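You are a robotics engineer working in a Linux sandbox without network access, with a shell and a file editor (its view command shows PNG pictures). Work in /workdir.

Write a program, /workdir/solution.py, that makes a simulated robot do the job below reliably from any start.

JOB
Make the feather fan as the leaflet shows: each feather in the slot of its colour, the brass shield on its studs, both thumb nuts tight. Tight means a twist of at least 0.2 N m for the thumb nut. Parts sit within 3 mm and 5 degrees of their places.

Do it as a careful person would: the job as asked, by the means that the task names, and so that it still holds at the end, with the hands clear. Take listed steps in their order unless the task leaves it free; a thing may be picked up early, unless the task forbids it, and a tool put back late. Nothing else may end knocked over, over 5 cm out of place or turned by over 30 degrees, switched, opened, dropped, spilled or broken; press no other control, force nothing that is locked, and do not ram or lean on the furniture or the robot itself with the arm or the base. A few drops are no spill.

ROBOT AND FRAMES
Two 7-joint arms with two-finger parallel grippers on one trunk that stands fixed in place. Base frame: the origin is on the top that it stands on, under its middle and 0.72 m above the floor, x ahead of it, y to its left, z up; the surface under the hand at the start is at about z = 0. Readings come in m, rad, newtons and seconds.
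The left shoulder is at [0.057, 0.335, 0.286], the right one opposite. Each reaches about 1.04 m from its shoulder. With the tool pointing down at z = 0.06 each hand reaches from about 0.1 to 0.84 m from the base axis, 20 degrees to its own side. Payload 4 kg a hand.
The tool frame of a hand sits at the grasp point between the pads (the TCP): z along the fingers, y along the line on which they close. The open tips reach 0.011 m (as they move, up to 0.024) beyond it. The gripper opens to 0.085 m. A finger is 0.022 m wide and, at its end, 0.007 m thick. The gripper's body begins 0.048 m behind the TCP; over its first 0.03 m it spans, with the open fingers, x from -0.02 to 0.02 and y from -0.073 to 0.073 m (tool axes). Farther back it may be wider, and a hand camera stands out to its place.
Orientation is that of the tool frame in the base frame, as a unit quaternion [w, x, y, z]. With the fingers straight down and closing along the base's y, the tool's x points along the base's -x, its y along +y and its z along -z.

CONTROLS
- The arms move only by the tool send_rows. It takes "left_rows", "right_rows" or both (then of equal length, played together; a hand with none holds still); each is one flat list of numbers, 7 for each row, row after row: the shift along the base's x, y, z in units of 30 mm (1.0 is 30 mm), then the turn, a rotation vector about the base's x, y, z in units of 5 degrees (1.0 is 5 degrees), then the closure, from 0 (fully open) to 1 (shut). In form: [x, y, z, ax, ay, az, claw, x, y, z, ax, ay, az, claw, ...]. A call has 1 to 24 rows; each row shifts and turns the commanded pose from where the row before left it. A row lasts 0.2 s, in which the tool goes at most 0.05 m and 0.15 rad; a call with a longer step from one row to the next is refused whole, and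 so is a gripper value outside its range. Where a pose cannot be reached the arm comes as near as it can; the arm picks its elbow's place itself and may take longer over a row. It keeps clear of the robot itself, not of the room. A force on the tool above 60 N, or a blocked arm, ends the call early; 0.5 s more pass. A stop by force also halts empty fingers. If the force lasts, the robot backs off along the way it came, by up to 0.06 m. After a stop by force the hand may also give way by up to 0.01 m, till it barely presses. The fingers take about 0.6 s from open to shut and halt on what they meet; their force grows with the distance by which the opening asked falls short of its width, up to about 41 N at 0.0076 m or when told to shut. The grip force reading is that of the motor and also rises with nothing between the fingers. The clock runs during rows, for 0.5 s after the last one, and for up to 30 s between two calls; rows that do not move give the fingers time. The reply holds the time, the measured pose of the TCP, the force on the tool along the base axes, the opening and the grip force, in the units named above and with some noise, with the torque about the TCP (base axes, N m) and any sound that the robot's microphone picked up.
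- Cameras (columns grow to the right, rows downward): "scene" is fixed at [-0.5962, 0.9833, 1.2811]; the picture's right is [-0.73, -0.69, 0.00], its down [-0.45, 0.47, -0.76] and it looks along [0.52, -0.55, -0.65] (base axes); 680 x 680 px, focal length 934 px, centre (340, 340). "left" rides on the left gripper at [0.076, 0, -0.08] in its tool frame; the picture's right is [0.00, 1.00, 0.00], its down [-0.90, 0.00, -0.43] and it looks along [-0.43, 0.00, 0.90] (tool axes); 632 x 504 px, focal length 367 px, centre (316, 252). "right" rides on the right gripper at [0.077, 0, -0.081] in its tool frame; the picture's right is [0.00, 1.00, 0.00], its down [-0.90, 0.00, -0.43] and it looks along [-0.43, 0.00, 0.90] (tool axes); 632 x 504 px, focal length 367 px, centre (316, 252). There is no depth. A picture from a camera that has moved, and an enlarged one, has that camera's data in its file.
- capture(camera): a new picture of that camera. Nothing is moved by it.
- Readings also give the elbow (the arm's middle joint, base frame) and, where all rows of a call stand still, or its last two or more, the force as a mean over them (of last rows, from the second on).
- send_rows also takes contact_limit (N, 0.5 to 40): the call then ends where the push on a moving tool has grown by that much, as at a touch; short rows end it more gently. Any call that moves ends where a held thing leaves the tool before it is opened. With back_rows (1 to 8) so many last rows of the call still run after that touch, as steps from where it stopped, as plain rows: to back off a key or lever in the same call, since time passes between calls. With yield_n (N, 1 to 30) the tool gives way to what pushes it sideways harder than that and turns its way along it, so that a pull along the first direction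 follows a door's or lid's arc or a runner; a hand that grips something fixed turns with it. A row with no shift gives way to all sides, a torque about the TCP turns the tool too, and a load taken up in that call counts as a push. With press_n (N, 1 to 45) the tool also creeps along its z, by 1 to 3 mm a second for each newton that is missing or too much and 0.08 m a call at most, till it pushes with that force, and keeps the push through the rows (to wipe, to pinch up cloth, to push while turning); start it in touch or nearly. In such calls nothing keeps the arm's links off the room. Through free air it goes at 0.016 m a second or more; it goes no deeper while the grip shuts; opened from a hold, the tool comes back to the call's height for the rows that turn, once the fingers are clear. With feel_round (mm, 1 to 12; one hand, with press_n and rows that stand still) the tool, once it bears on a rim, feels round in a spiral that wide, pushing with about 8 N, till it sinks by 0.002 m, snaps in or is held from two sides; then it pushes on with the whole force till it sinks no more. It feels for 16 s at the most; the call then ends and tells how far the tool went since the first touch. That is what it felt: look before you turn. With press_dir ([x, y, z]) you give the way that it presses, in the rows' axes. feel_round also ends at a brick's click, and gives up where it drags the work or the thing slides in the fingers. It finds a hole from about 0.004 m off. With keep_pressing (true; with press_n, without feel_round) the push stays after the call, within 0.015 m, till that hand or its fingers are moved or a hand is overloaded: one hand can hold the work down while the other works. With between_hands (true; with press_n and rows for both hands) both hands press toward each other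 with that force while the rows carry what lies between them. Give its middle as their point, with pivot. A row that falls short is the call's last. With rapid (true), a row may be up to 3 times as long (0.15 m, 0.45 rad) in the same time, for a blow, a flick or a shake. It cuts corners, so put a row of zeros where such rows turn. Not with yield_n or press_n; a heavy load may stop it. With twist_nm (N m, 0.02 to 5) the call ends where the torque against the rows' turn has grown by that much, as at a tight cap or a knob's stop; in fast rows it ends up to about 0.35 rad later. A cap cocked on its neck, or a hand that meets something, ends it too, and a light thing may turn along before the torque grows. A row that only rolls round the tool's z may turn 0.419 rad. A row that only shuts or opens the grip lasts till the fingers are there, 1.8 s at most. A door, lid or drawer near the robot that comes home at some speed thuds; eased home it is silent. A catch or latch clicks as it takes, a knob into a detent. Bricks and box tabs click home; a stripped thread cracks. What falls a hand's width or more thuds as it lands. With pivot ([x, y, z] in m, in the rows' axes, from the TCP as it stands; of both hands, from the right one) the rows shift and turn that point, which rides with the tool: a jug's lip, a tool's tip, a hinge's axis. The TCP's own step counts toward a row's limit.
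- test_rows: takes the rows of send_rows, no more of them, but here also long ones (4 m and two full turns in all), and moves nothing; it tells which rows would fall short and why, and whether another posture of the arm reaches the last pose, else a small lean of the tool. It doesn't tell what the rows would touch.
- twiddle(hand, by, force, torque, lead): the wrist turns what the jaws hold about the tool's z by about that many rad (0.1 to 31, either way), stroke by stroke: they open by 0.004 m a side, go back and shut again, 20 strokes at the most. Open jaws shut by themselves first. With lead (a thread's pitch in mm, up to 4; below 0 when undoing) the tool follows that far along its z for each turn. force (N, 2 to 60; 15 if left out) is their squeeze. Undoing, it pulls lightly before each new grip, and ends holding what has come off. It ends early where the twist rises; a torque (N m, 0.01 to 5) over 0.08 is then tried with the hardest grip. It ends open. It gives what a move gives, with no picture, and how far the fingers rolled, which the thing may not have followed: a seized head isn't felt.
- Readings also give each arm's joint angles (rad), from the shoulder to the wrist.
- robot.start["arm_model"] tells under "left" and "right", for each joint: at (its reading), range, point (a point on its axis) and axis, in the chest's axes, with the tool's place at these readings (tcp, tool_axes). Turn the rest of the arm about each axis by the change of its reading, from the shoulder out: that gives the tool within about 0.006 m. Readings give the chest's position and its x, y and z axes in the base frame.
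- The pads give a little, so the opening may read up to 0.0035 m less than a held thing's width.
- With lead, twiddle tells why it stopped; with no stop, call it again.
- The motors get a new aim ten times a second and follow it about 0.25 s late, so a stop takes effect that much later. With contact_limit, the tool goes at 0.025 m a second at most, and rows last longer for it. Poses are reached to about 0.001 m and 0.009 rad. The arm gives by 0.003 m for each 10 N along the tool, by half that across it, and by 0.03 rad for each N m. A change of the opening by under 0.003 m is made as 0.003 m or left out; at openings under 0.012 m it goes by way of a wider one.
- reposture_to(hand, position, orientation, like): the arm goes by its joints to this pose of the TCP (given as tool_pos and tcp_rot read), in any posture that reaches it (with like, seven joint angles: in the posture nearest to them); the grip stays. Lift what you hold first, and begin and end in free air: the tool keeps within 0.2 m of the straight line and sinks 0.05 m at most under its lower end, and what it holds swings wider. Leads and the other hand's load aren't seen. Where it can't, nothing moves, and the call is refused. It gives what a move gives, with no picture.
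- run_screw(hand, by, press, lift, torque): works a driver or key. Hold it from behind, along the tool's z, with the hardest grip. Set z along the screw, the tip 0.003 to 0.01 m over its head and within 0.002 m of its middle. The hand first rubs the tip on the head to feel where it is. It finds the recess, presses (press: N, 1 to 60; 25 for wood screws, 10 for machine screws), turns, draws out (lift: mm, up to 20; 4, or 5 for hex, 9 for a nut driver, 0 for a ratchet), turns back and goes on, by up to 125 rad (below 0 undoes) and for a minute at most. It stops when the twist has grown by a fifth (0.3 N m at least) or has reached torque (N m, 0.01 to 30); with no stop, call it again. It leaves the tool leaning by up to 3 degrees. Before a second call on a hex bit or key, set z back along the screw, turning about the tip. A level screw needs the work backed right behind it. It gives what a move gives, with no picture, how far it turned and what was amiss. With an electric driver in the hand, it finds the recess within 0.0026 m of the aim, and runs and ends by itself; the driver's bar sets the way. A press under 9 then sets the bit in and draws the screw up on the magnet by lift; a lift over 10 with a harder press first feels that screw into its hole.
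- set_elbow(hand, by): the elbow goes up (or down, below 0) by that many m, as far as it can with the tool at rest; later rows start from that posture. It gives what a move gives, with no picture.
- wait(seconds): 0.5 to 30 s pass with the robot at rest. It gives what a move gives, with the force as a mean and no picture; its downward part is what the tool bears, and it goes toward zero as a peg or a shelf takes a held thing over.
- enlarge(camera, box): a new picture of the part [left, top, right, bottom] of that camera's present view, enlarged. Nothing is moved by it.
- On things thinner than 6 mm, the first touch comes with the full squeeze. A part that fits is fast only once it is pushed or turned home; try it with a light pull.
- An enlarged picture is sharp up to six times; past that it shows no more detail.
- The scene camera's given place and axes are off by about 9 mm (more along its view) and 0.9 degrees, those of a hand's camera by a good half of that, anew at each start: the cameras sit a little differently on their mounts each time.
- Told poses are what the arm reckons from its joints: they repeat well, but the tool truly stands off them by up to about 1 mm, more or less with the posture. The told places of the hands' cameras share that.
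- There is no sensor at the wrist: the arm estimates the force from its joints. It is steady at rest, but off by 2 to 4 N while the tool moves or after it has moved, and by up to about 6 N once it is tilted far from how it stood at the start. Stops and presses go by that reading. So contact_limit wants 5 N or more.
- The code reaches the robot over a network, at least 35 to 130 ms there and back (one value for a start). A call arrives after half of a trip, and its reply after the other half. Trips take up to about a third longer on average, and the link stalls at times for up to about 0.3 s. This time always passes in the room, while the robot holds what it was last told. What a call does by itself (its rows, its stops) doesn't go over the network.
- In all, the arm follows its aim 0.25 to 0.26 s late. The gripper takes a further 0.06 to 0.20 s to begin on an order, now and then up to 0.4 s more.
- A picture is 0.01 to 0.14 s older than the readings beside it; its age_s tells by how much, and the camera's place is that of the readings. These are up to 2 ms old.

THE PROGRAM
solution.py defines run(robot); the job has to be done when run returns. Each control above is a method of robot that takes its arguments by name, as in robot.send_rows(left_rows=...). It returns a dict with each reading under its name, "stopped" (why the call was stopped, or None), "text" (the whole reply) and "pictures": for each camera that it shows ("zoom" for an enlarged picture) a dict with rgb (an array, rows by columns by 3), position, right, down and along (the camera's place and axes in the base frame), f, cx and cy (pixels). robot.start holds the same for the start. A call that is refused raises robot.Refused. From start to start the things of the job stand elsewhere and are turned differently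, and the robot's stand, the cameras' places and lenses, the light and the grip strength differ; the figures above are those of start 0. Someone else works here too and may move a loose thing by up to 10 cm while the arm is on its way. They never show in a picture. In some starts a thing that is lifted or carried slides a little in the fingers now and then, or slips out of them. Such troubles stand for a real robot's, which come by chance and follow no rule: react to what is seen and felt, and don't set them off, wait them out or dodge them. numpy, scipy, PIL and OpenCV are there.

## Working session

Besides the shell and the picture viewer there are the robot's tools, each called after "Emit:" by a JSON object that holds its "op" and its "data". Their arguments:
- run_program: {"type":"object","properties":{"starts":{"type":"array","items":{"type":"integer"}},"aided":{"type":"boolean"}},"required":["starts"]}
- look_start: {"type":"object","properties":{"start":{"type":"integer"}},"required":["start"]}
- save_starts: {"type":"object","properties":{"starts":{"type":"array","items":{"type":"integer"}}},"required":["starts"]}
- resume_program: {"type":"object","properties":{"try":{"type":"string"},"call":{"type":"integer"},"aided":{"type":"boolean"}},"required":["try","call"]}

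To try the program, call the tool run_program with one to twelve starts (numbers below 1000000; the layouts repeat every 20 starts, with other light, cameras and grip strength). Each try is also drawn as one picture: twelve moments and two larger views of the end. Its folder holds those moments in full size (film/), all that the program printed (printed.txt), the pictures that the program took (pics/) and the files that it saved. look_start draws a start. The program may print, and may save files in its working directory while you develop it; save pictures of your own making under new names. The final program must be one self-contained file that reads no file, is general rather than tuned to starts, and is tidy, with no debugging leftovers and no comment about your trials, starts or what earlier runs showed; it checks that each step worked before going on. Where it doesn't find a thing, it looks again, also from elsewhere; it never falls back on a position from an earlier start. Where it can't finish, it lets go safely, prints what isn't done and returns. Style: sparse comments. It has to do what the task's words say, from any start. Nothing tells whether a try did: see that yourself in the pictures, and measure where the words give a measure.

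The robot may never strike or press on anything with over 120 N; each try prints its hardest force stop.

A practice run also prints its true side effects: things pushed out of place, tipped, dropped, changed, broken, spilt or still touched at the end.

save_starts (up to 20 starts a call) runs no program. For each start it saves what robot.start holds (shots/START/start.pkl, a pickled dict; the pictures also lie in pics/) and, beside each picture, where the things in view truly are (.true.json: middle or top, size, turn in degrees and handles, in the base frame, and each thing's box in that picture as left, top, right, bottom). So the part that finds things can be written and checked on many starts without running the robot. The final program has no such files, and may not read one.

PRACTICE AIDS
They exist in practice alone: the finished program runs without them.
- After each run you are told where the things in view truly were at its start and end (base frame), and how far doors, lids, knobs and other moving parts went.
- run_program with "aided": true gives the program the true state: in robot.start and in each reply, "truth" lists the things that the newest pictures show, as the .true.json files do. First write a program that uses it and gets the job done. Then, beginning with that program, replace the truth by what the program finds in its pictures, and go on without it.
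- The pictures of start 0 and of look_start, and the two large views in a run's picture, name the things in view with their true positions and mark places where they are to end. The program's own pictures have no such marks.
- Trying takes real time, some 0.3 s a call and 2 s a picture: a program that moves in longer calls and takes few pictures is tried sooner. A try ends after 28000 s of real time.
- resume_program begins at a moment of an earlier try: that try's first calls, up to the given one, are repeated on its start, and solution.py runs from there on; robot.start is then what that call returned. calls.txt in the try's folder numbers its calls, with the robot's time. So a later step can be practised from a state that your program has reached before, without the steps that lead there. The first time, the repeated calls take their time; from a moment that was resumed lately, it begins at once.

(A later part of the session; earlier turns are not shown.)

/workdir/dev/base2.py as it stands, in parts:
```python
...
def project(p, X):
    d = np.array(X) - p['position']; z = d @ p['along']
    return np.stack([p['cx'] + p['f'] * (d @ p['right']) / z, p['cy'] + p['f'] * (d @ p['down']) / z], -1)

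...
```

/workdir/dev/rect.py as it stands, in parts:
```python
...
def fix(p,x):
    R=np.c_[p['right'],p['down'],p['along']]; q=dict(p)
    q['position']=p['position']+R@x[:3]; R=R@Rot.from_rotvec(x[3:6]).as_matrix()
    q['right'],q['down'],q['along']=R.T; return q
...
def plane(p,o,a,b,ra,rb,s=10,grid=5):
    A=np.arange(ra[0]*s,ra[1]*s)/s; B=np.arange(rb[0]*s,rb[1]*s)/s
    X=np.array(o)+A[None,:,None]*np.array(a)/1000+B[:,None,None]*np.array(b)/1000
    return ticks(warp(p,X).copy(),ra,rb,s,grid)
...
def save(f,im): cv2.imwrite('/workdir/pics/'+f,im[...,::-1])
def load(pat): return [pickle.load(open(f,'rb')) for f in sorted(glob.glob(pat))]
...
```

View /workdir/start0/pics/000_scene.png

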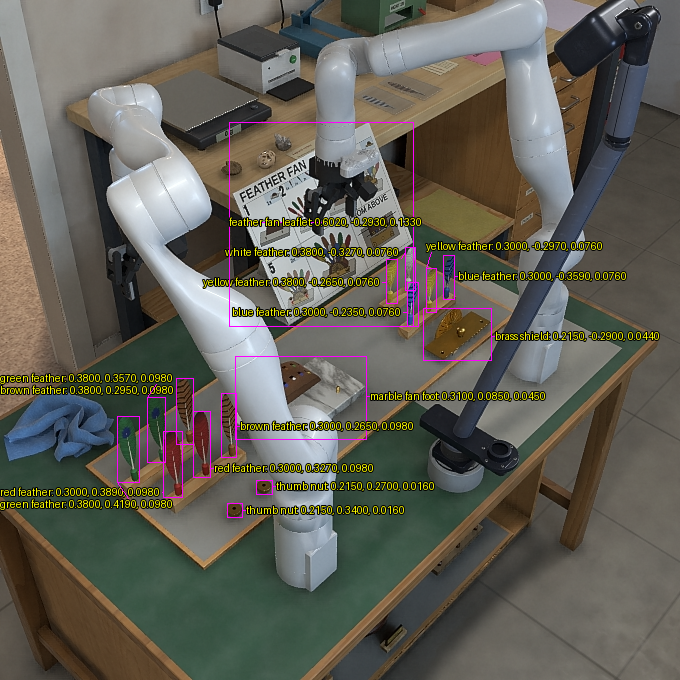

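```bash
cd /workdir; ls runs/003_start0/pics runs/004_start2/pics runs/005_start2 | head -120; cat dev/mont.py; cat dev/rect.py; cat dev/ba.py; cat dev/kin.py
```

```text
runs/003_start0/pics:
000_left.json
000_left.png
000_right.json
000_right.png
000_scene.json
000_scene.png
002_right.json
002_right.png
003_zoom.json
003_zoom.png
005_right.json
005_right.png
007_right.json
007_right.png
010_left.json
010_left.png
012_left.json
012_left.png
014_left.json
014_left.png
018_left.json
018_left.png
019_scene.json
019_scene.png
020_zoom.json
020_zoom.png
021_zoom.json
021_zoom.png
022_zoom.json
022_zoom.png
023_zoom.json
023_zoom.png

runs/004_start2/pics:
000_left.json
000_left.png
000_right.json
000_right.png
000_scene.json
000_scene.png
002_zoom.json
002_zoom.png
003_zoom.json
003_zoom.png
004_zoom.json
004_zoom.png
005_zoom.json
005_zoom.png
009_left.json
009_left.png
010_zoom.json
010_zoom.png
012_left.json
012_left.png
014_left.json
014_left.png
018_left.json
018_left.png
023_left.json
023_left.png
026_right.json
026_right.png

runs/005_start2:
calls.txt
film
film.png
pics
printed.txt
shot_000_arch.pkl
shot_001_archz.pkl
shot_002_arch.pkl
shot_003_archz.pkl
shot_004_arch.pkl
shot_005_arch.pkl
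shot_006_arch.pkl
shot_007_archz.pkl
shot_008_arch.pkl
shot_009_archz.pkl
shot_010_arch.pkl
shot_011_archz.pkl
shot_012_arch.pkl
shot_013_archz.pkl
shot_014_arch.pkl
shot_015_archz.pkl
shot_016_arch.pkl
shot_017_archz.pkl
shot_018_back.pkl
shot_019_back.pkl
shot_020_backz.pkl
shot_021_back.pkl
shot_022_backz.pkl
shot_023_scene.pkl
solution.py
import sys
from PIL import Image
out=sys.argv[1]; cols=int(sys.argv[2]); fs=sys.argv[3:]
sc=1.0
if fs[0].replace('.','').isdigit(): sc=float(fs[0]); fs=fs[1:]
ims=[Image.open(f).convert('RGB') for f in fs]
ims=[i.resize((int(i.size[0]*sc),int(i.size[1]*sc)),Image.LANCZOS) for i in ims]
w=max(i.size[0] for i in ims);h=max(i.size[1] for i in ims)
W=Image.new('RGB',(w*cols,h*((len(ims)+cols-1)//cols)))
for k,i in enumerate(ims): W.paste(i,((k%cols)*w,(k//cols)*h))
W.save(out)
import pickle,glob,cv2,numpy as np
from base import *
def fix(p,x):
    R=np.c_[p['right'],p['down'],p['along']]; q=dict(p)
    q['position']=p['position']+R@x[:3]; R=R@Rot.from_rotvec(x[3:6]).as_matrix()
    q['right'],q['down'],q['along']=R.T; return q
def warp(p,X):
    uv=project(p,X).astype(np.float32)-0.5
    return cv2.remap(p['rgb'],uv[...,0],uv[...,1],cv2.INTER_CUBIC)
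def plane(p,o,a,b,ra,rb,s=10,grid=5):
    A=np.arange(ra[0]*s,ra[1]*s)/s; B=np.arange(rb[0]*s,rb[1]*s)/s
    X=np.array(o)+A[None,:,None]*np.array(a)/1000+B[:,None,None]*np.array(b)/1000
    return ticks(warp(p,X).copy(),ra,rb,s,grid)
def ticks(im,ra,rb,s,grid=5):
    o=im.copy()
    for t in range(int(np.ceil(ra[0]/grid))*grid,int(ra[1]),grid):
        cv2.line(o,(int((t-ra[0])*s),0),(int((t-ra[0])*s),im.shape[0]),(0,255,255),1)
    for t in range(int(np.ceil(rb[0]/grid))*grid,int(rb[1]),grid):
        cv2.line(o,(0,int((t-rb[0])*s)),(im.shape[1],int((t-rb[0])*s)),(0,255,255),1)
    im=cv2.addWeighted(im,0.7,o,0.3,0)
    g2=grid*2
    for t in range(int(np.ceil(ra[0]/g2))*g2,int(ra[1]),g2): cv2.putText(im,str(t),(int((t-ra[0])*s)+2,12),0,0.4,(255,255,0),1)
    for t in range(int(np.ceil(rb[0]/g2))*g2,int(rb[1]),g2): cv2.putText(im,str(t),(2,int((t-rb[0])*s)-2),0,0.4,(255,255,0),1)
    return im
def save(f,im): cv2.imwrite('/workdir/pics/'+f,im[...,::-1])
def load(pat): return [pickle.load(open(f,'rb')) for f in sorted(glob.glob(pat))]
if __name__=='__main__':
    x=pickle.load(open('cal2.pkl','rb'))
    S=load('../runs/005_start2/shot_*.pkl')
    p=fix(S[3]['pic'],x)
    a=np.arange(-700,700)/10/74.5; b=np.arange(3130,3750)/1e4
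    X=np.stack(np.broadcast_arrays(b[:,None],0.0849+0.0745*np.sin(a)[None],0.007+0.0745*np.cos(a)[None]),-1)
    im=ticks(warp(p,X).copy(),(-70,70),(313,375),10)
    im2=plane(fix(S[22]['pic'],x),[0.38,0.357,0],[0,-1,0],[0,0,-1],(-20,20),(-80,-18))
    im3=plane(fix(S[18]['pic'],x),[0.38,0.357,0],[0,-1,0],[0,0,-1],(-70,80),(-190,-35),4)
    im4=plane(fix(S[0]['pic'],x),[0.319,0.085,0],[0,1,0],[0,0,-1],(-80,20),(-90,0),4)
    im4=np.pad(im4,((0,620-im4.shape[0]),(0,0),(0,0)))
    save('m.png',np.vstack([im,np.hstack([im2,im3,im4])]))
import pickle,glob,cv2,numpy as np
from base import *
from scipy.optimize import least_squares
np.set_printoptions(precision=4,suppress=True,linewidth=160)
S=[pickle.load(open(f,'rb')) for f in sorted(glob.glob('../runs/005_start2/shot_*arch*.pkl'))]
def blobs(rgb):
    hsv=cv2.cvtColor(rgb,cv2.COLOR_RGB2HSV).astype(int);H,Sa,V=hsv[...,0],hsv[...,1],hsv[...,2]
    M={'y':(H>20)&(H<35)&(Sa>150)&(V>120),'b':(H>105)&(H<125)&(Sa>100)&(V>70),'g':(H>45)&(H<75)&(Sa>110)&(V>80),'r':((H<4)|(H>175))&(Sa>150)&(V>90),'w':(Sa<50)&(V>140)}
    out={}
    for k,m in M.items():
        n,l,st,c=cv2.connectedComponentsWithStats(m.astype(np.uint8))
        out[k]=[c[i]+0.5 for i in range(1,n) if 25<st[i,4]<1500 and st[i,4]>0.55*st[i,2]*st[i,3]]
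    return out
dots=[('y',-34,.319),('b',-17,.319),('w',0,.319),('b',17,.319),('y',34,.319),('r',-43,.349),('g',-26,.349),('g',26,.349),('r',43,.349)]
X0=np.array([[x,0.085+0.075*np.sin(np.radians(a)),0.006+0.075*np.cos(np.radians(a))] for c,a,x in dots])
obs=[]
for i,s in enumerate(S):
    B=blobs(s['pic']['rgb']); uv=project(s['pic'],X0)
    for j,(c,a,x) in enumerate(dots):
        if not B[c]: continue
        d=np.linalg.norm(np.array(B[c])-uv[j],axis=1)
        if d.min()<s['pic']['f']*0.07: obs.append((i,j,B[c][d.argmin()]))
print(len(obs))
def cam(p,x):
    R=np.c_[p['right'],p['down'],p['along']]
    return p['position']+R@x[:3], R@Rot.from_rotvec(x[3:6]).as_matrix()
def res(x,full):
    X=x[10:].reshape(-1,3); r=[]
    for i,j,uv in obs:
        p=S[i]['pic']; c,R=cam(p,x); d=R.T@(X[j]-c); n=d[:2]/d[2]
        if full: n=n*(1+x[6]+x[7]*(n@n))
        r+=list((n*p['f']+[p['cx'],p['cy']]-uv)*367/p['f'])
    return np.r_[r,x[6:10]*1e-3]
for full in (0,1):
    o=least_squares(res,np.r_[np.zeros(10),X0.ravel()],args=(full,),loss='soft_l1',f_scale=0.5,x_scale=0.01)
    print('cam',o.x[:3]*1000,np.degrees(o.x[3:6]),o.x[6:8],'rms',np.sqrt(np.mean(o.fun**2)),np.median(abs(o.fun)))
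    X=o.x[10:].reshape(-1,3);print(X)
    f=least_squares(lambda c:np.hypot(X[:,1]-c[0],X[:,2]-c[1])-c[2],[0.085,0,0.075]).x
    print(f,np.degrees(np.arctan2(X[:,1]-f[0],X[:,2]-f[1])))
    r=o.fun[:-4].reshape(-1,2)
    for i in range(len(S)):
        k=[n for n,ob in enumerate(obs) if ob[0]==i]; print(i,len(k),r[k].mean(0),r[k].std(0))
    if full==0: pickle.dump(o.x,open('cal2.pkl','wb'))
for s in S[:3]:
    p=s['pic'];rd=s['read'];R=qmat(rd['left_tcp_rot']);print(R.T@(p['position']-rd['left_tool_pos']),R.T@p['right'],R.T@p['along'])
import numpy as np, pickle
from scipy.spatial.transform import Rotation as Rot
from base import *
def skew(a): return np.array([[0,-a[2],a[1]],[a[2],0,-a[0]],[-a[1],a[0],0]])
class Arm:
    def __init__(s, start, h):
        m = start['arm_model'][h]; c = np.array(start['chest position'])
        s.at=np.array(m['at']); s.lim=np.array(m['range']); s.pt=np.array(m['point'])+c
        s.ax=np.array(m['axis']); s.ax/=np.linalg.norm(s.ax,axis=1)[:,None]
        s.tcp=np.array(m['tcp'])+c; s.R=np.array(m['tool_axes']).T
        s.K=[skew(a) for a in s.ax]
    def fk(s,q):
        R=np.eye(3); t=np.zeros(3); P=[];A=[]
        for i in range(7):
            P.append(R@s.pt[i]+t); A.append(R@s.ax[i])
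            d=q[i]-s.at[i]; K=s.K[i]; Ri=np.eye(3)+np.sin(d)*K+(1-np.cos(d))*K@K
            t=t+R@(s.pt[i]-Ri@s.pt[i]); R=R@Ri
        return R@s.tcp+t, R@s.R, np.array(P), np.array(A)
    def ik(s,p,R,q,it=60):
        q=np.array(q,float)
        for k in range(it):
            p1,R1,P,A=s.fk(q)
            e=np.r_[p-p1,0.3*Rot.from_matrix(R@R1.T).as_rotvec()]
            if np.linalg.norm(e)<1e-4: return q
            J=np.r_[np.cross(A,p1-P).T,0.3*A.T]
            dq=J.T@np.linalg.solve(J@J.T+1e-4*np.eye(6),e)
            free=~(((q<=s.lim[:,0]+1e-6)&(dq<0))|((q>=s.lim[:,1]-1e-6)&(dq>0)))
            if not free.all():
                J=J*free; dq=J.T@np.linalg.solve(J@J.T+1e-4*np.eye(6),e)
            dq*=min(1,0.4/np.abs(dq).max())
            q=np.clip(q+dq,s.lim[:,0],s.lim[:,1])
        return None
if __name__=='__main__':
    st=pickle.load(open('/workdir/shots/2/start.pkl','rb'))
    L=Arm(st,'left'); Rr=Arm(st,'right')
    np.set_printoptions(precision=4,suppress=True)
    print(L.fk([0.99, 0.565, -0.576, 2.473, 1.45, 0.824, 0.281])[:2])
    print(L.fk([-1.197, 0.799, -2.306, 2.276, 0.562, 1.48, 1.805])[:2])
    print(Rr.fk([-0.079, -0.41, -0.166, 2.363, -0.033, 0.574, 3.068])[:2])
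    print(L.fk(np.zeros(7))); print(Rr.fk(np.zeros(7)))
```

View /workdir/runs/003_start0/pics/007_right.png

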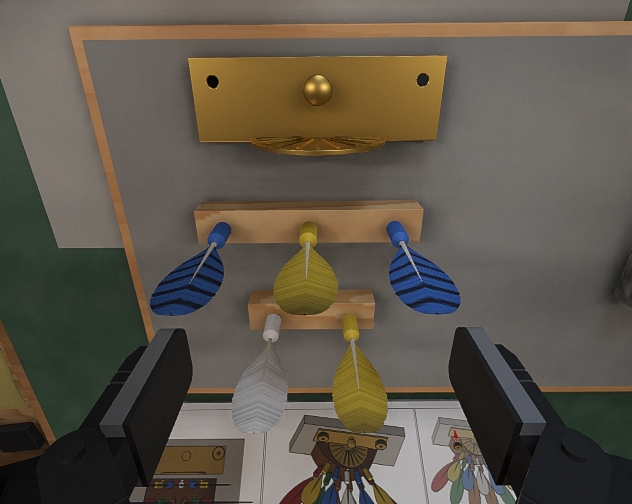

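View /workdir/runs/004_start2/pics/026_right.png

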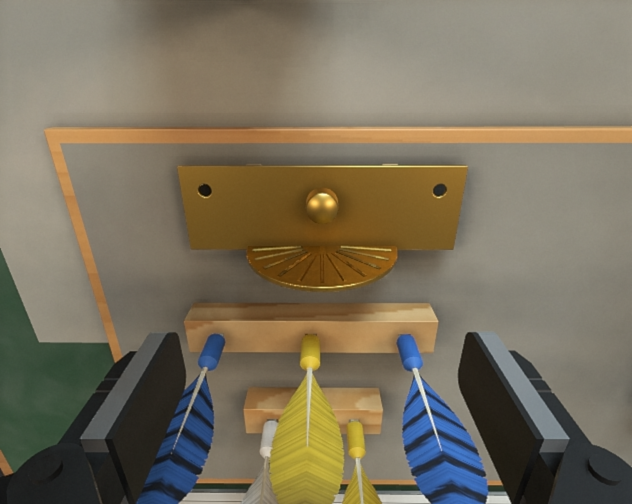

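```bash
cd /workdir; mkdir -p pics; python dev/mont.py pics/m.png 2 runs/003_start0/pics/003_zoom.png runs/003_start0/pics/018_left.png runs/004_start2/pics/023_left.png runs/004_start2/pics/009_left.png; cat shots/0/pics/000_scene.true.json | head -c 3000; cat runs/005_start2/solution.py | tail -40
```

```text
{"time_s": 0.0, "things": [{"name": "marble fan foot", "centre": [0.31, 0.085, 0.045], "size": [0.24, 0.13, 0.072], "yaw": -90.0, "tilt": 0, "foot_top_z": [0.009, 0.081], "box": [235, 356, 366, 439]}, {"name": "red feather", "centre": [0.3, 0.389, 0.098], "size": [0.034, 0.012, 0.175], "yaw": -90.0, "tilt": 0, "foot_top_z": [0.011, 0.186], "box": [163, 431, 182, 497]}, {"name": "green feather", "centre": [0.38, 0.419, 0.098], "size": [0.034, 0.012, 0.175], "yaw": -90.0, "tilt": 0, "foot_top_z": [0.011, 0.186], "box": [117, 416, 139, 482]}, {"name": "brown feather", "centre": [0.3, 0.265, 0.098], "size": [0.034, 0.012, 0.175], "yaw": -90.0, "tilt": 0, "foot_top_z": [0.011, 0.186], "box": [221, 393, 236, 457]}, {"name": "brown feather", "centre": [0.38, 0.295, 0.098], "size": [0.034, 0.012, 0.175], "yaw": -90.0, "tilt": 0, "foot_top_z": [0.011, 0.186], "box": [176, 378, 193, 444]}, {"name": "green feather", "centre": [0.38, 0.357, 0.098], "size": [0.034, 0.012, 0.175], "yaw": -90.0, "tilt": 0, "foot_top_z": [0.011, 0.186], "box": [147, 397, 165, 462]}, {"name": "red feather", "centre": [0.3, 0.327, 0.098], "size": [0.034, 0.012, 0.175], "yaw": -90.0, "tilt": 0, "foot_top_z": [0.011, 0.186], "box": [193, 411, 210, 477]}, {"name": "yellow feather", "centre": [0.38, -0.265, 0.076], "size": [0.034, 0.012, 0.13], "yaw": -90.0, "tilt": 0, "foot_top_z": [0.011, 0.141], "box": [386, 259, 397, 303]}, {"name": "blue feather", "centre": [0.3, -0.235, 0.076], "size": [0.034, 0.012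, 0.13], "yaw": -90.0, "tilt": 0, "foot_top_z": [0.011, 0.141], "box": [407, 282, 418, 326]}, {"name": "white feather", "centre": [0.38, -0.327, 0.076], "size": [0.034, 0.012, 0.13], "yaw": -90.0, "tilt": 0, "foot_top_z": [0.011, 0.141], "box": [405, 247, 415, 290]}, {"name": "blue feather", "centre": [0.3, -0.359, 0.076], "size": [0.034, 0.012, 0.13], "yaw": -90.0, "tilt": 0, "foot_top_z": [0.011, 0.141], "box": [443, 255, 454, 299]}, {"name": "yellow feather", "centre": [0.3, -0.297, 0.076], "size": [0.034, 0.012, 0.13], "yaw": -90.0, "tilt": 0, "foot_top_z": [0.011, 0.141], "box": [426, 268, 436, 312]}, {"name": "brass shield", "centre": [0.215, -0.29, 0.044], "size": [0.164, 0.052, 0.053], "yaw": -90.0, "tilt": 0, "foot_top_z": [0.017, 0.07], "box": [423, 308, 491, 360]}, {"name": "thumb nut", "centre": [0.215, 0.27, 0.016], "size": [0.026, 0.025, 0.013], "yaw": -90.0, "tilt": 0, "foot_top_z": [0.009, 0.022], "box": [256, 480, 272, 494]}, {"name": "thumb nut", "centre": [0.215, 0.34, 0.016], "size": [0.026, 0.025, 0.013], "yaw": -90.0, "tilt": 0, "foot_top_z": [0.009, 0.022], "box": [227, 503, 242, 517]}, {"name": "feather fan leaflet", "centre": [0.602, -0.293, 0.133], "size": [0.42, 0.193, 0.265], "yaw": -90.0, "tilt": 0, "foot_top_z": [0.0, 0.265], "box": [229, 122, 413, 326]}]}    def shot(s, cam, tag, box=None):
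        r = s.b.r.capture(camera=cam) if box is None else s.b.r.enlarge(camera=cam, box=[int(v) for v in box])
        p = list(r['pictures'].values())[0]
        pickle.dump(dict(pic=p, read={k: v for k, v in s.b.last.items() if k not in ('pictures',)}, cam=cam, truth=r.get('truth')), open(f'shot_{s.n:03d}_{tag}.pkl', 'wb')); s.n += 1
        return p
def project(p, X):
    d = np.array(X) - p['position']; z = d @ p['along']
    return np.stack([p['cx'] + p['f'] * (d @ p['right']) / z, p['cy'] + p['f'] * (d @ p['down']) / z], -1)

def look(b, h, target, dist, R):
    cam = np.array(target) - dist * (R @ np.array([-0.43, 0, 0.903]))
    return b.move(h, cam - R @ np.array([0.076, 0, -0.08]), R)

def still(b, h, n=2):
    return b.send(h, [[0, 0, 0, 0, 0, 0, b.claw[h]]] * n)

def run(robot):
    b = Bot(robot); L = Log(b)
    C = [0.33, 0.085, 0.07]
    b.move('right', [0.35, -0.3, 0.35])
    b.move('left', [0.40, 0.085, 0.3])
    for psi, th, d, off in [(0, 0, 0.2, (0, 0)), (0, -20, 0.17, (0, 0)), (0, -20, 0.17, (0.04, 0.06)), (0, -20, 0.17, (-0.04, -0.06)), (45, -10, 0.2, (0, 0)), (90, -10, 0.2, (0, 0)), (90, 10, 0.2, (0, 0)), (135, 0, 0.2, (0, 0)), (180, -20, 0.17, (0, 0)), (180, 15, 0.2, (0, 0))]:
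        look(b, 'left', np.array(C) + [off[0], off[1], 0], d, grasp(psi, th)); still(b, 'left')
        p = L.shot('left', 'arch')
        if off == (0, 0): L.shot('left', 'archz', [158, 126, 474, 378])
    b.move('left', [0.40, 0.085, 0.3], grasp(180, 15))
    R = grasp(180, 40)
    b.move('left', [0.46, 0.357, 0.3], R)
    b.move('left', [0.44, 0.357, 0.14], R); still(b, 'left')
    L.shot('left', 'back')
    b.move('left', [0.42, 0.357, 0.09], R); still(b, 'left')
    p = L.shot('left', 'back')
    u, v = project(p, [0.38, 0.357, 0.05])
    L.shot('left', 'backz', [u - 80, v - 64, u + 80, v + 64])
    R = grasp(180, 60)
    b.move('left', [0.42, 0.357, 0.09], R); still(b, 'left')
    p = L.shot('left', 'back')
    u, v = project(p, [0.38, 0.357, 0.05])
    L.shot('left', 'backz', [u - 80, v - 64, u + 80, v + 64])
    L.shot('scene', 'scene')
```

View /workdir/pics/m.png

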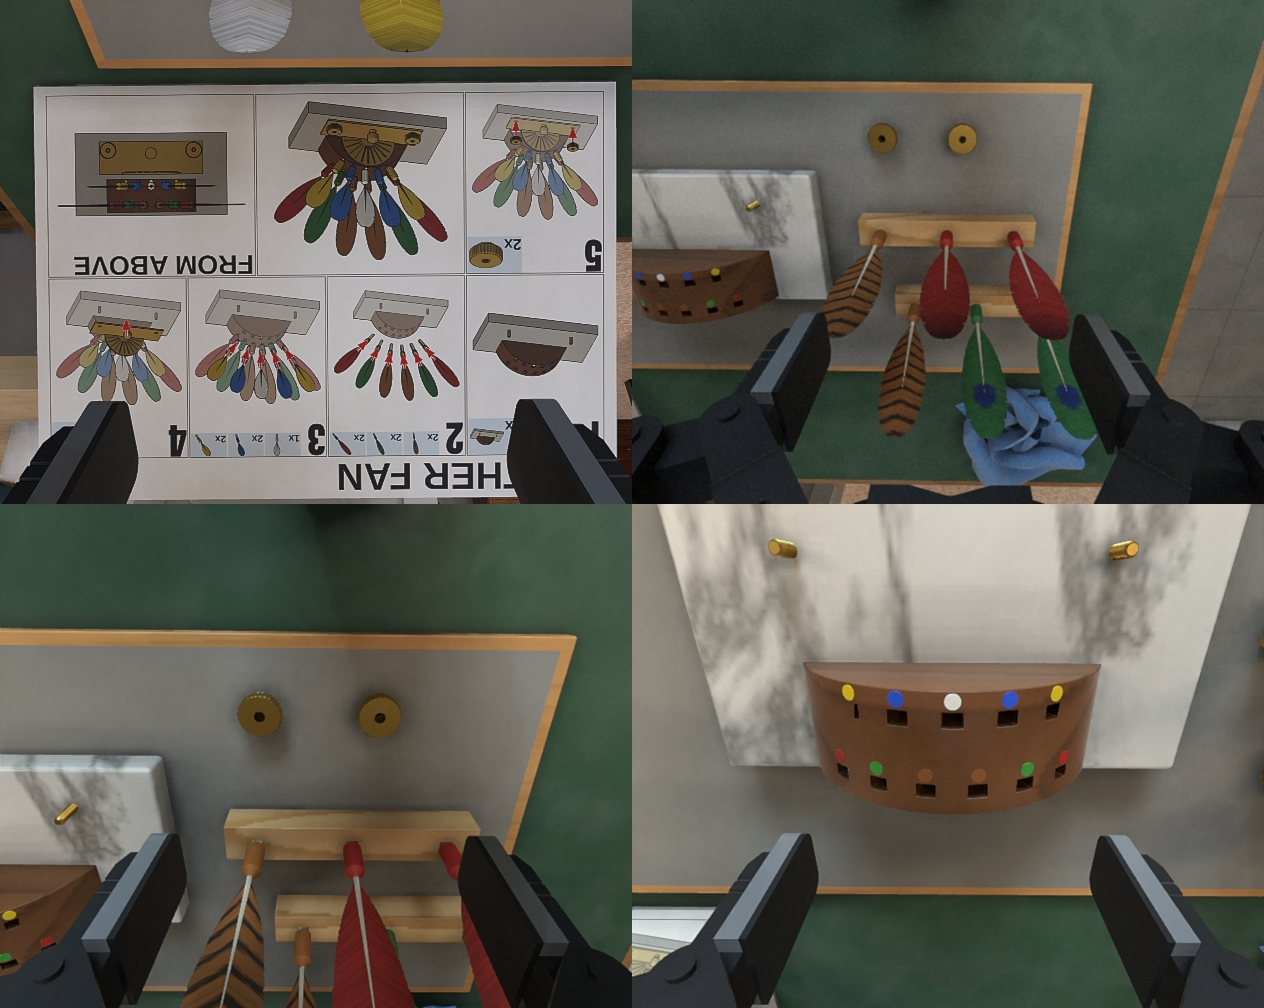

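```bash
cd /workdir/dev; cat > r3.py <<'E'
from rect import *
x=pickle.load(open('cal2.pkl','rb'))
S=load('../runs/005_start2/shot_*.pkl')
rows=[]
for y in (0.017,0.153):
    ims=[]
    for i in (0,2,4,5,6,8,10,12):
        p=fix(S[i]['pic'],x)
        c=np.array([0.27,y,0.04]); uv=project(p,c)
        print(i,y,uv,p['position'])
        d=c-p['position']; d[2]=0; d/=np.linalg.norm(d); a=np.array([d[1],-d[0],0])
        ims.append(plane(p,[0.27,y,0.031],[1,0,0],[0,1,0],(-20,20),(-20,20),5))
    rows.append(np.hstack(ims))
save('m.png',np.vstack(rows))
E
python r3.py
```

```text
0 0.017 [198.13302273 129.66461809] [0.24356163 0.08225287 0.24909689]
2 0.017 [190.61030199 134.07884875] [0.31100893 0.08276293 0.23632213]
4 0.017 [72.85032825 53.31054721] [0.35268342 0.14227402 0.23802488]
5 0.017 [307.22574679 212.58385138] [0.27110393 0.02264618 0.23713247]
6 0.017 [311.78180657  78.64685906] [0.29325691 0.04561395 0.26034939]
8 0.017 [427.49355068 125.31313876] [0.33136723 0.02954959 0.26105633]
10 0.017 [439.26505114 106.27495782] [ 0.33113011 -0.03049165  0.2309646 ]
12 0.017 [469.9388582  225.13714486] [0.39196968 0.02459287 0.24740666]
0 0.153 [447.61569616 131.75131136] [0.24356163 0.08225287 0.24909689]
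2 0.153 [451.90839211 135.58373065] [0.31100893 0.08276293 0.23632213]
4 0.153 [337.18043107  55.82244442] [0.35268342 0.14227402 0.23802488]
5 0.153 [562.57818897 214.42785239] [0.27110393 0.02264618 0.23713247]
6 0.153 [465.37167805 249.1955134 ] [0.29325691 0.04561395 0.26034939]
8 0.153 [408.62321302 339.58576351] [0.33136723 0.02954959 0.26105633]
10 0.153 [401.71616074 305.14828073] [ 0.33113011 -0.03049165  0.2309646 ]
12 0.153 [310.19255243 348.2678922 ] [0.39196968 0.02459287 0.24740666]
```

View /workdir/pics/m.png

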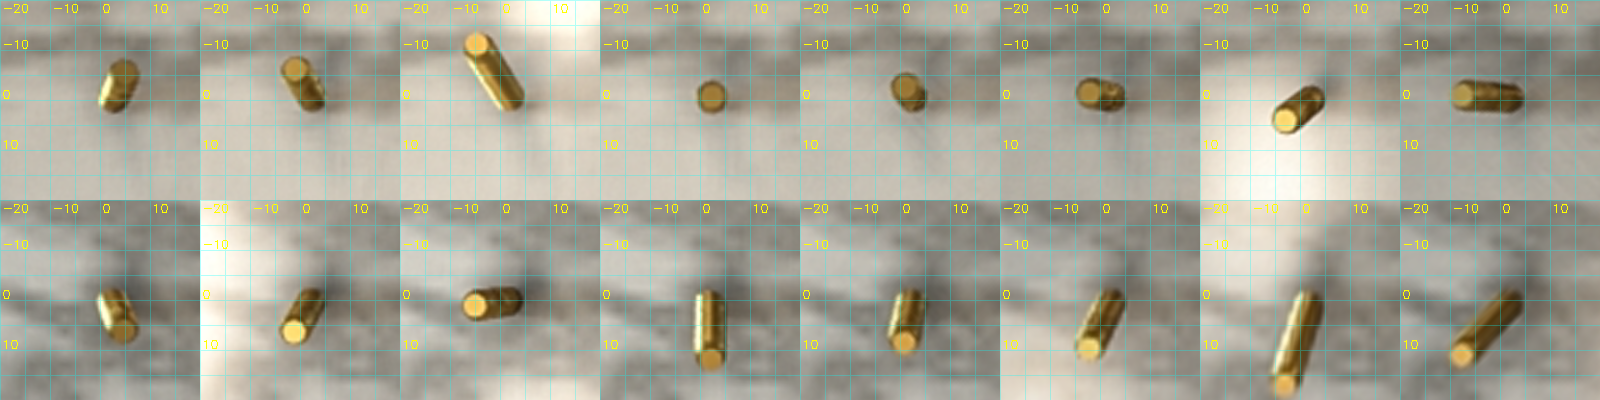

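```bash
cd /workdir/dev
cat > r4.py <<'E'
from rect import *
import json
np.set_printoptions(precision=4,suppress=True)
def ray(p,uv):
    d=np.array(p['along'])+(uv[0]-p['cx'])/p['f']*np.array(p['right'])+(uv[1]-p['cy'])/p['f']*np.array(p['down']); return np.array(p['position']),d/np.linalg.norm(d)
def tri(rs):
    A=sum(np.eye(3)-np.outer(d,d) for o,d in rs); b=sum((np.eye(3)-np.outer(d,d))@o for o,d in rs); return np.linalg.solve(A,b)
P={s:pickle.load(open(f'../shots/{s}/start.pkl','rb'))['pictures']['scene'] for s in (0,11)}
for a,b in [((650,600),(1266,597)),((862,205),(1151,238)),((897,35),(1143,122))]:
    print(tri([ray(P[0],np.array(a)/1.4),ray(P[11],(np.array(b)-[952,0])/1.4)]))
for s in range(20):
    st=pickle.load(open(f'../shots/{s}/start.pkl','rb'))
    print(s,np.array(st['pictures']['scene']['position']),np.array(st['left_tool_pos']),np.array(st['right_tool_pos']),np.array(st['left_joint angles']).round(2),np.array(st['right_joint angles']).round(2), np.array(st['arm_model']['left']['point'][1]),st['chest position'])
def pic(f):
    j=json.load(open(f+'.json')); j['rgb']=cv2.imread(f+'.png')[...,::-1].copy(); return j
print(json.load(open('../runs/003_start0/pics/007_right.json')))
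E
python r4.py
```

```text
[0.0128 0.0078 0.0901]
[-0.1441  0.0117  0.7144]
[-0.1408  0.0097  0.8645]
0 [-0.5962  0.9833  1.2811] [0.4759 0.2627 0.33  ] [ 0.4355 -0.1475  0.2705] [-0.49  0.42 -0.99  1.45  0.35  1.46  2.65] [ 0.    0.36 -0.62  1.61  0.22  1.24  2.48] [0.0575 0.3347 0.    ] [0.0001, -0.0001, 0.2858]
1 [-0.154   0.7758  1.1562] [0.388  0.2477 0.3665] [ 0.441  -0.1318  0.2966] [ 2.19 -0.51  1.34  1.63  0.5   1.62  2.29] [ 0.    0.38 -0.69  1.51  0.25  1.34  2.43] [0.0644 0.3269 0.    ] [0.0002, -0.0, 0.2858]
2 [-0.4355  0.8867  0.8311] [0.4177 0.1928 0.3424] [ 0.4321 -0.1575  0.3499] [-0.52  0.43 -1.31  1.53  0.42  1.5   2.34] [-0.14  0.33 -0.82  1.43  0.24  1.48  2.47] [0.0574 0.3347 0.    ] [0.0, 0.0001, 0.2857]
3 [-0.4775 -0.8622  0.8449] [0.4171 0.194  0.3151] [ 0.4975 -0.2196  0.2848] [-0.07  0.22 -0.54  1.61  0.12  1.34  2.66] [-0.39  0.57 -1.08  1.46  0.51  1.41  2.44] [0.0596 0.3354 0.    ] [-0.0, 0.0, 0.2858]
4 [ 0.0238 -0.6206  0.8862] [0.4609 0.2878 0.2645] [ 0.4385 -0.1381  0.3394] [ 2.34 -0.88  1.41  1.71  0.86  1.6   2.16] [-0.01  0.34 -0.69  1.42  0.22  1.46  2.47] [0.0639 0.3263 0.    ] [0.0002, 0.0001, 0.2857]
5 [-0.8443 -1.4048  1.4866] [0.3955 0.2351 0.3522] [ 0.4393 -0.1363  0.2827] [-0.44  0.15 -0.83  1.6   0.11  1.44  2.74] [-0.    0.38 -0.67  1.56  0.24  1.29  2.44] [0.0577 0.3349 0.    ] [-0.0, 0.0001, 0.2857]
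6 [-0.3823 -1.1988  1.2262] [0.4051 0.2176 0.348 ] [ 0.424  -0.1774  0.3155] [-0.61  0.32 -1.25  1.57  0.31  1.47  2.49] [-0.21  0.3  -0.81  1.57  0.22  1.36  2.52] [0.0569 0.3344 0.    ] [0.0, 0.0001, 0.2858]
7 [-0.1732 -0.7145  0.6588] [0.4216 0.1836 0.2607] [ 0.445  -0.1163  0.2752] [-0.21  0.34 -0.78  1.71  0.26  1.19  2.5 ] [ 0.11  0.4  -0.58  1.53  0.22  1.28  2.43] [0.0589 0.3353 0.    ] [-0.0001, -0.0001, 0.2858]
8 [-0.4513 -0.8826  0.84  ] [0.4683 0.2755 0.2944] [ 0.4393 -0.1352  0.2783] [-0.62  0.49 -1.16  1.56  0.46  1.39  2.56] [ 0.03  0.38 -0.63  1.56  0.23  1.27  2.45] [0.0569 0.3344 0.    ] [0.0001, 0.0, 0.2858]
9 [-0.0436 -0.6752  0.8025] [0.4683 0.2761 0.3195] [ 0.4207 -0.1862  0.3302] [-0.6   0.44 -1.1   1.5   0.39  1.44  2.62] [-0.26  0.28 -0.84  1.55  0.22  1.4   2.54] [0.057  0.3344 0.    ] [0.0001, -0.0, 0.2858]
10 [-0.4467 -0.8952  0.8276] [0.3321 0.1769 0.37  ] [ 0.4356 -0.1476  0.3005] [ 0.4   0.   -0.1   1.66  0.    1.48  2.63] [-0.05  0.36 -0.71  1.54  0.24  1.34  2.46] [0.0621 0.3349 0.    ] [-0.0001, 0.0001, 0.2856]
11 [-1.0762 -1.3956  1.2535] [0.4254 0.1743 0.2783] [ 0.4286 -0.1649  0.3543] [ 0.    0.29 -0.52  1.66  0.15  1.24  2.59] [-0.15  0.3  -0.79  1.44  0.22  1.49  2.51] [0.06   0.3354 0.    ] [-0.0001, 0.0001, 0.2857]
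12 [-0.94   -1.4611  1.3278] [0.421  0.1849 0.2839] [ 0.4412 -0.1304  0.2995] [-0.01  0.26 -0.5   1.67  0.13  1.24  2.63] [ 0.01  0.38 -0.69  1.5   0.24  1.35  2.43] [0.0599 0.3354 0.    ] [-0.0001, -0.0, 0.2858]
13 [-0.1725 -0.7852  1.1464] [0.4793 0.2559 0.2701] [ 0.4366 -0.1433  0.3328] [-0.19  0.36 -0.51  1.59  0.18  1.24  2.79] [-0.06  0.35 -0.74  1.45  0.24  1.44  2.46] [0.059  0.3353 0.    ] [0.0003, 0.0002, 0.2858]
14 [-0.3396  1.3397  1.0498] [0.4886 0.2377 0.284 ] [ 0.4238 -0.1794  0.3308] [-0.52  0.64 -1.28  1.5   0.61  1.45  2.37] [-0.32  0.34 -0.98  1.53  0.28  1.42  2.46] [0.0573 0.3347 0.    ] [-0.0001, 0.0001, 0.2857]
15 [-0.8204 -1.2899  1.6198] [0.419  0.188  0.3559] [ 0.4339 -0.1508  0.2704] [-0.13  0.23 -0.65  1.48  0.14  1.48  2.62] [-0.04  0.36 -0.67  1.62  0.23  1.24  2.47] [0.0593 0.3353 0.    ] [0.0001, 0.0001, 0.2857]
16 [-0.1934  0.8452  1.0723] [0.4011 0.2249 0.3663] [ 0.4294 -0.1642  0.2966] [-0.71  0.46 -1.54  1.53  0.46  1.6   2.33] [-0.15  0.34 -0.78  1.58  0.25  1.32  2.48] [0.0565 0.3341 0.    ] [-0.0, 0.0001, 0.2858]
17 [-0.643  -1.0974  1.1357] [0.4194 0.1891 0.294 ] [ 0.4283 -0.165   0.2831] [-0.08  0.26 -0.57  1.66  0.14  1.28  2.62] [-0.17  0.35 -0.8   1.62  0.26  1.28  2.46] [0.0596 0.3354 0.    ] [-0.0, -0.0001, 0.2856]
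18 [-0.3921 -0.8514  0.9383] [0.4911 0.2328 0.2732] [ 0.4375 -0.142   0.2915] [-0.5   0.66 -1.27  1.52  0.64  1.44  2.34] [ 0.01  0.35 -0.64  1.55  0.22  1.31  2.47] [0.0574 0.3347 0.    ] [-0.0, 0.0, 0.2858]
19 [-0.495  -0.8406  0.8451] [0.4563 0.2934 0.325 ] [ 0.4312 -0.1592  0.3494] [-0.72  0.46 -1.24  1.53  0.44  1.46  2.61] [-0.08  0.3  -0.71  1.44  0.2   1.47  2.52] [0.0564 0.334  0.    ] [-0.0001, -0.0001, 0.2858]
{'position': [0.2036, -0.2892, 0.281], 'right': [0.0019, 1.0, -0.0035], 'down': [0.9027, -0.0002, 0.4302], 'along': [0.4302, -0.004, -0.9027], 'f': 367.1, 'cx': 316.0, 'cy': 252.0, 'age_s': 0.018}
```

```bash
cd /workdir/dev
cat > m2.py <<'E'
from rect import *
import json
np.set_printoptions(precision=4,suppress=True)
def pic(f):
    j=json.load(open(f+'.json')); j={k:np.array(v) for k,v in j.items()}; j['rgb']=cv2.imread(f+'.png')[...,::-1].copy(); return j
p=pic('../runs/003_start0/pics/007_right'); p2=pic('../runs/004_start2/pics/026_right')
a=plane(p,[0.215,-0.29,0.02],[0,1,0],[1,0,0],(-95,95),(-40,50),7)
b=plane(p2,[0.215,-0.29,0.02],[0,1,0],[1,0,0],(-95,95),(-40,50),7)
save('m.png',np.vstack([a,b]))
print(p['position'],p2['position'])
E
python m2.py; ls ../runs/006_start2/pics ../runs/009_start2/pics ../runs/009_start2
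```

```text
[ 0.2036 -0.2892  0.281 ] [ 0.1431 -0.2901  0.2327]
../runs/006_start2/pics:
000_left.json
000_left.png
000_right.json
000_right.png
000_scene.json
000_scene.png
015_right.json
015_right.png
016_left.json
016_left.png
020_right.json
020_right.png
022_right.json
022_right.png
027_right.json
027_right.png
032_left.json
032_left.png
035_left.json
035_left.png
039_left.json
039_left.png
042_left.json
042_left.png
043_zoom.json
043_zoom.png
049_right.json
049_right.png
050_zoom.json
050_zoom.png

../runs/009_start2:
calls.txt
film
film.png
pics
printed.txt
shot_000_at.pkl
shot_001_at0.pkl
shot_002_at.pkl
shot_003_grip.pkl
shot_004_grip.pkl
shot_005_lift.pkl
shot_006_lift.pkl
shot_007_pre.pkl
shot_008_pre.pkl
shot_009_in.pkl
shot_010_open.pkl
shot_011_left.pkl
shot_012_waited.pkl
shot_013_at.pkl
shot_014_at.pkl
shot_015_grip.pkl
shot_016_grip.pkl
shot_017_lift.pkl
shot_018_lift.pkl
shot_019_pre.pkl
shot_020_pre.pkl
shot_021_in.pkl
shot_022_open.pkl
shot_023_left.pkl
shot_024_waited.pkl
solution.py

../runs/009_start2/pics:
000_left.json
000_left.png
000_right.json
000_right.png
000_scene.json
000_scene.png
012_zoom.json
012_zoom.png
013_right.json
013_right.png
014_zoom.json
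014_zoom.png
016_zoom.json
016_zoom.png
017_zoom.json
017_zoom.png
019_zoom.json
019_zoom.png
020_zoom.json
020_zoom.png
025_zoom.json
025_zoom.png
026_zoom.json
026_zoom.png
057_zoom.json
057_zoom.png
059_zoom.json
059_zoom.png
063_zoom.json
063_zoom.png
064_scene.json
064_scene.png
065_scene.json
065_scene.png
068_zoom.json
068_zoom.png
069_scene.json
069_scene.png
070_scene.json
070_scene.png
076_zoom.json
076_zoom.png
077_zoom.json
077_zoom.png
079_zoom.json
079_zoom.png
080_zoom.json
080_zoom.png
082_zoom.json
082_zoom.png
083_zoom.json
083_zoom.png
088_zoom.json
088_zoom.png
089_zoom.json
089_zoom.png
099_zoom.json
099_zoom.png
102_zoom.json
102_zoom.png
105_zoom.json
105_zoom.png
106_scene.json
106_scene.png
107_scene.json
107_scene.png
110_zoom.json
110_zoom.png
111_scene.json
111_scene.png
112_scene.json
112_scene.png
```

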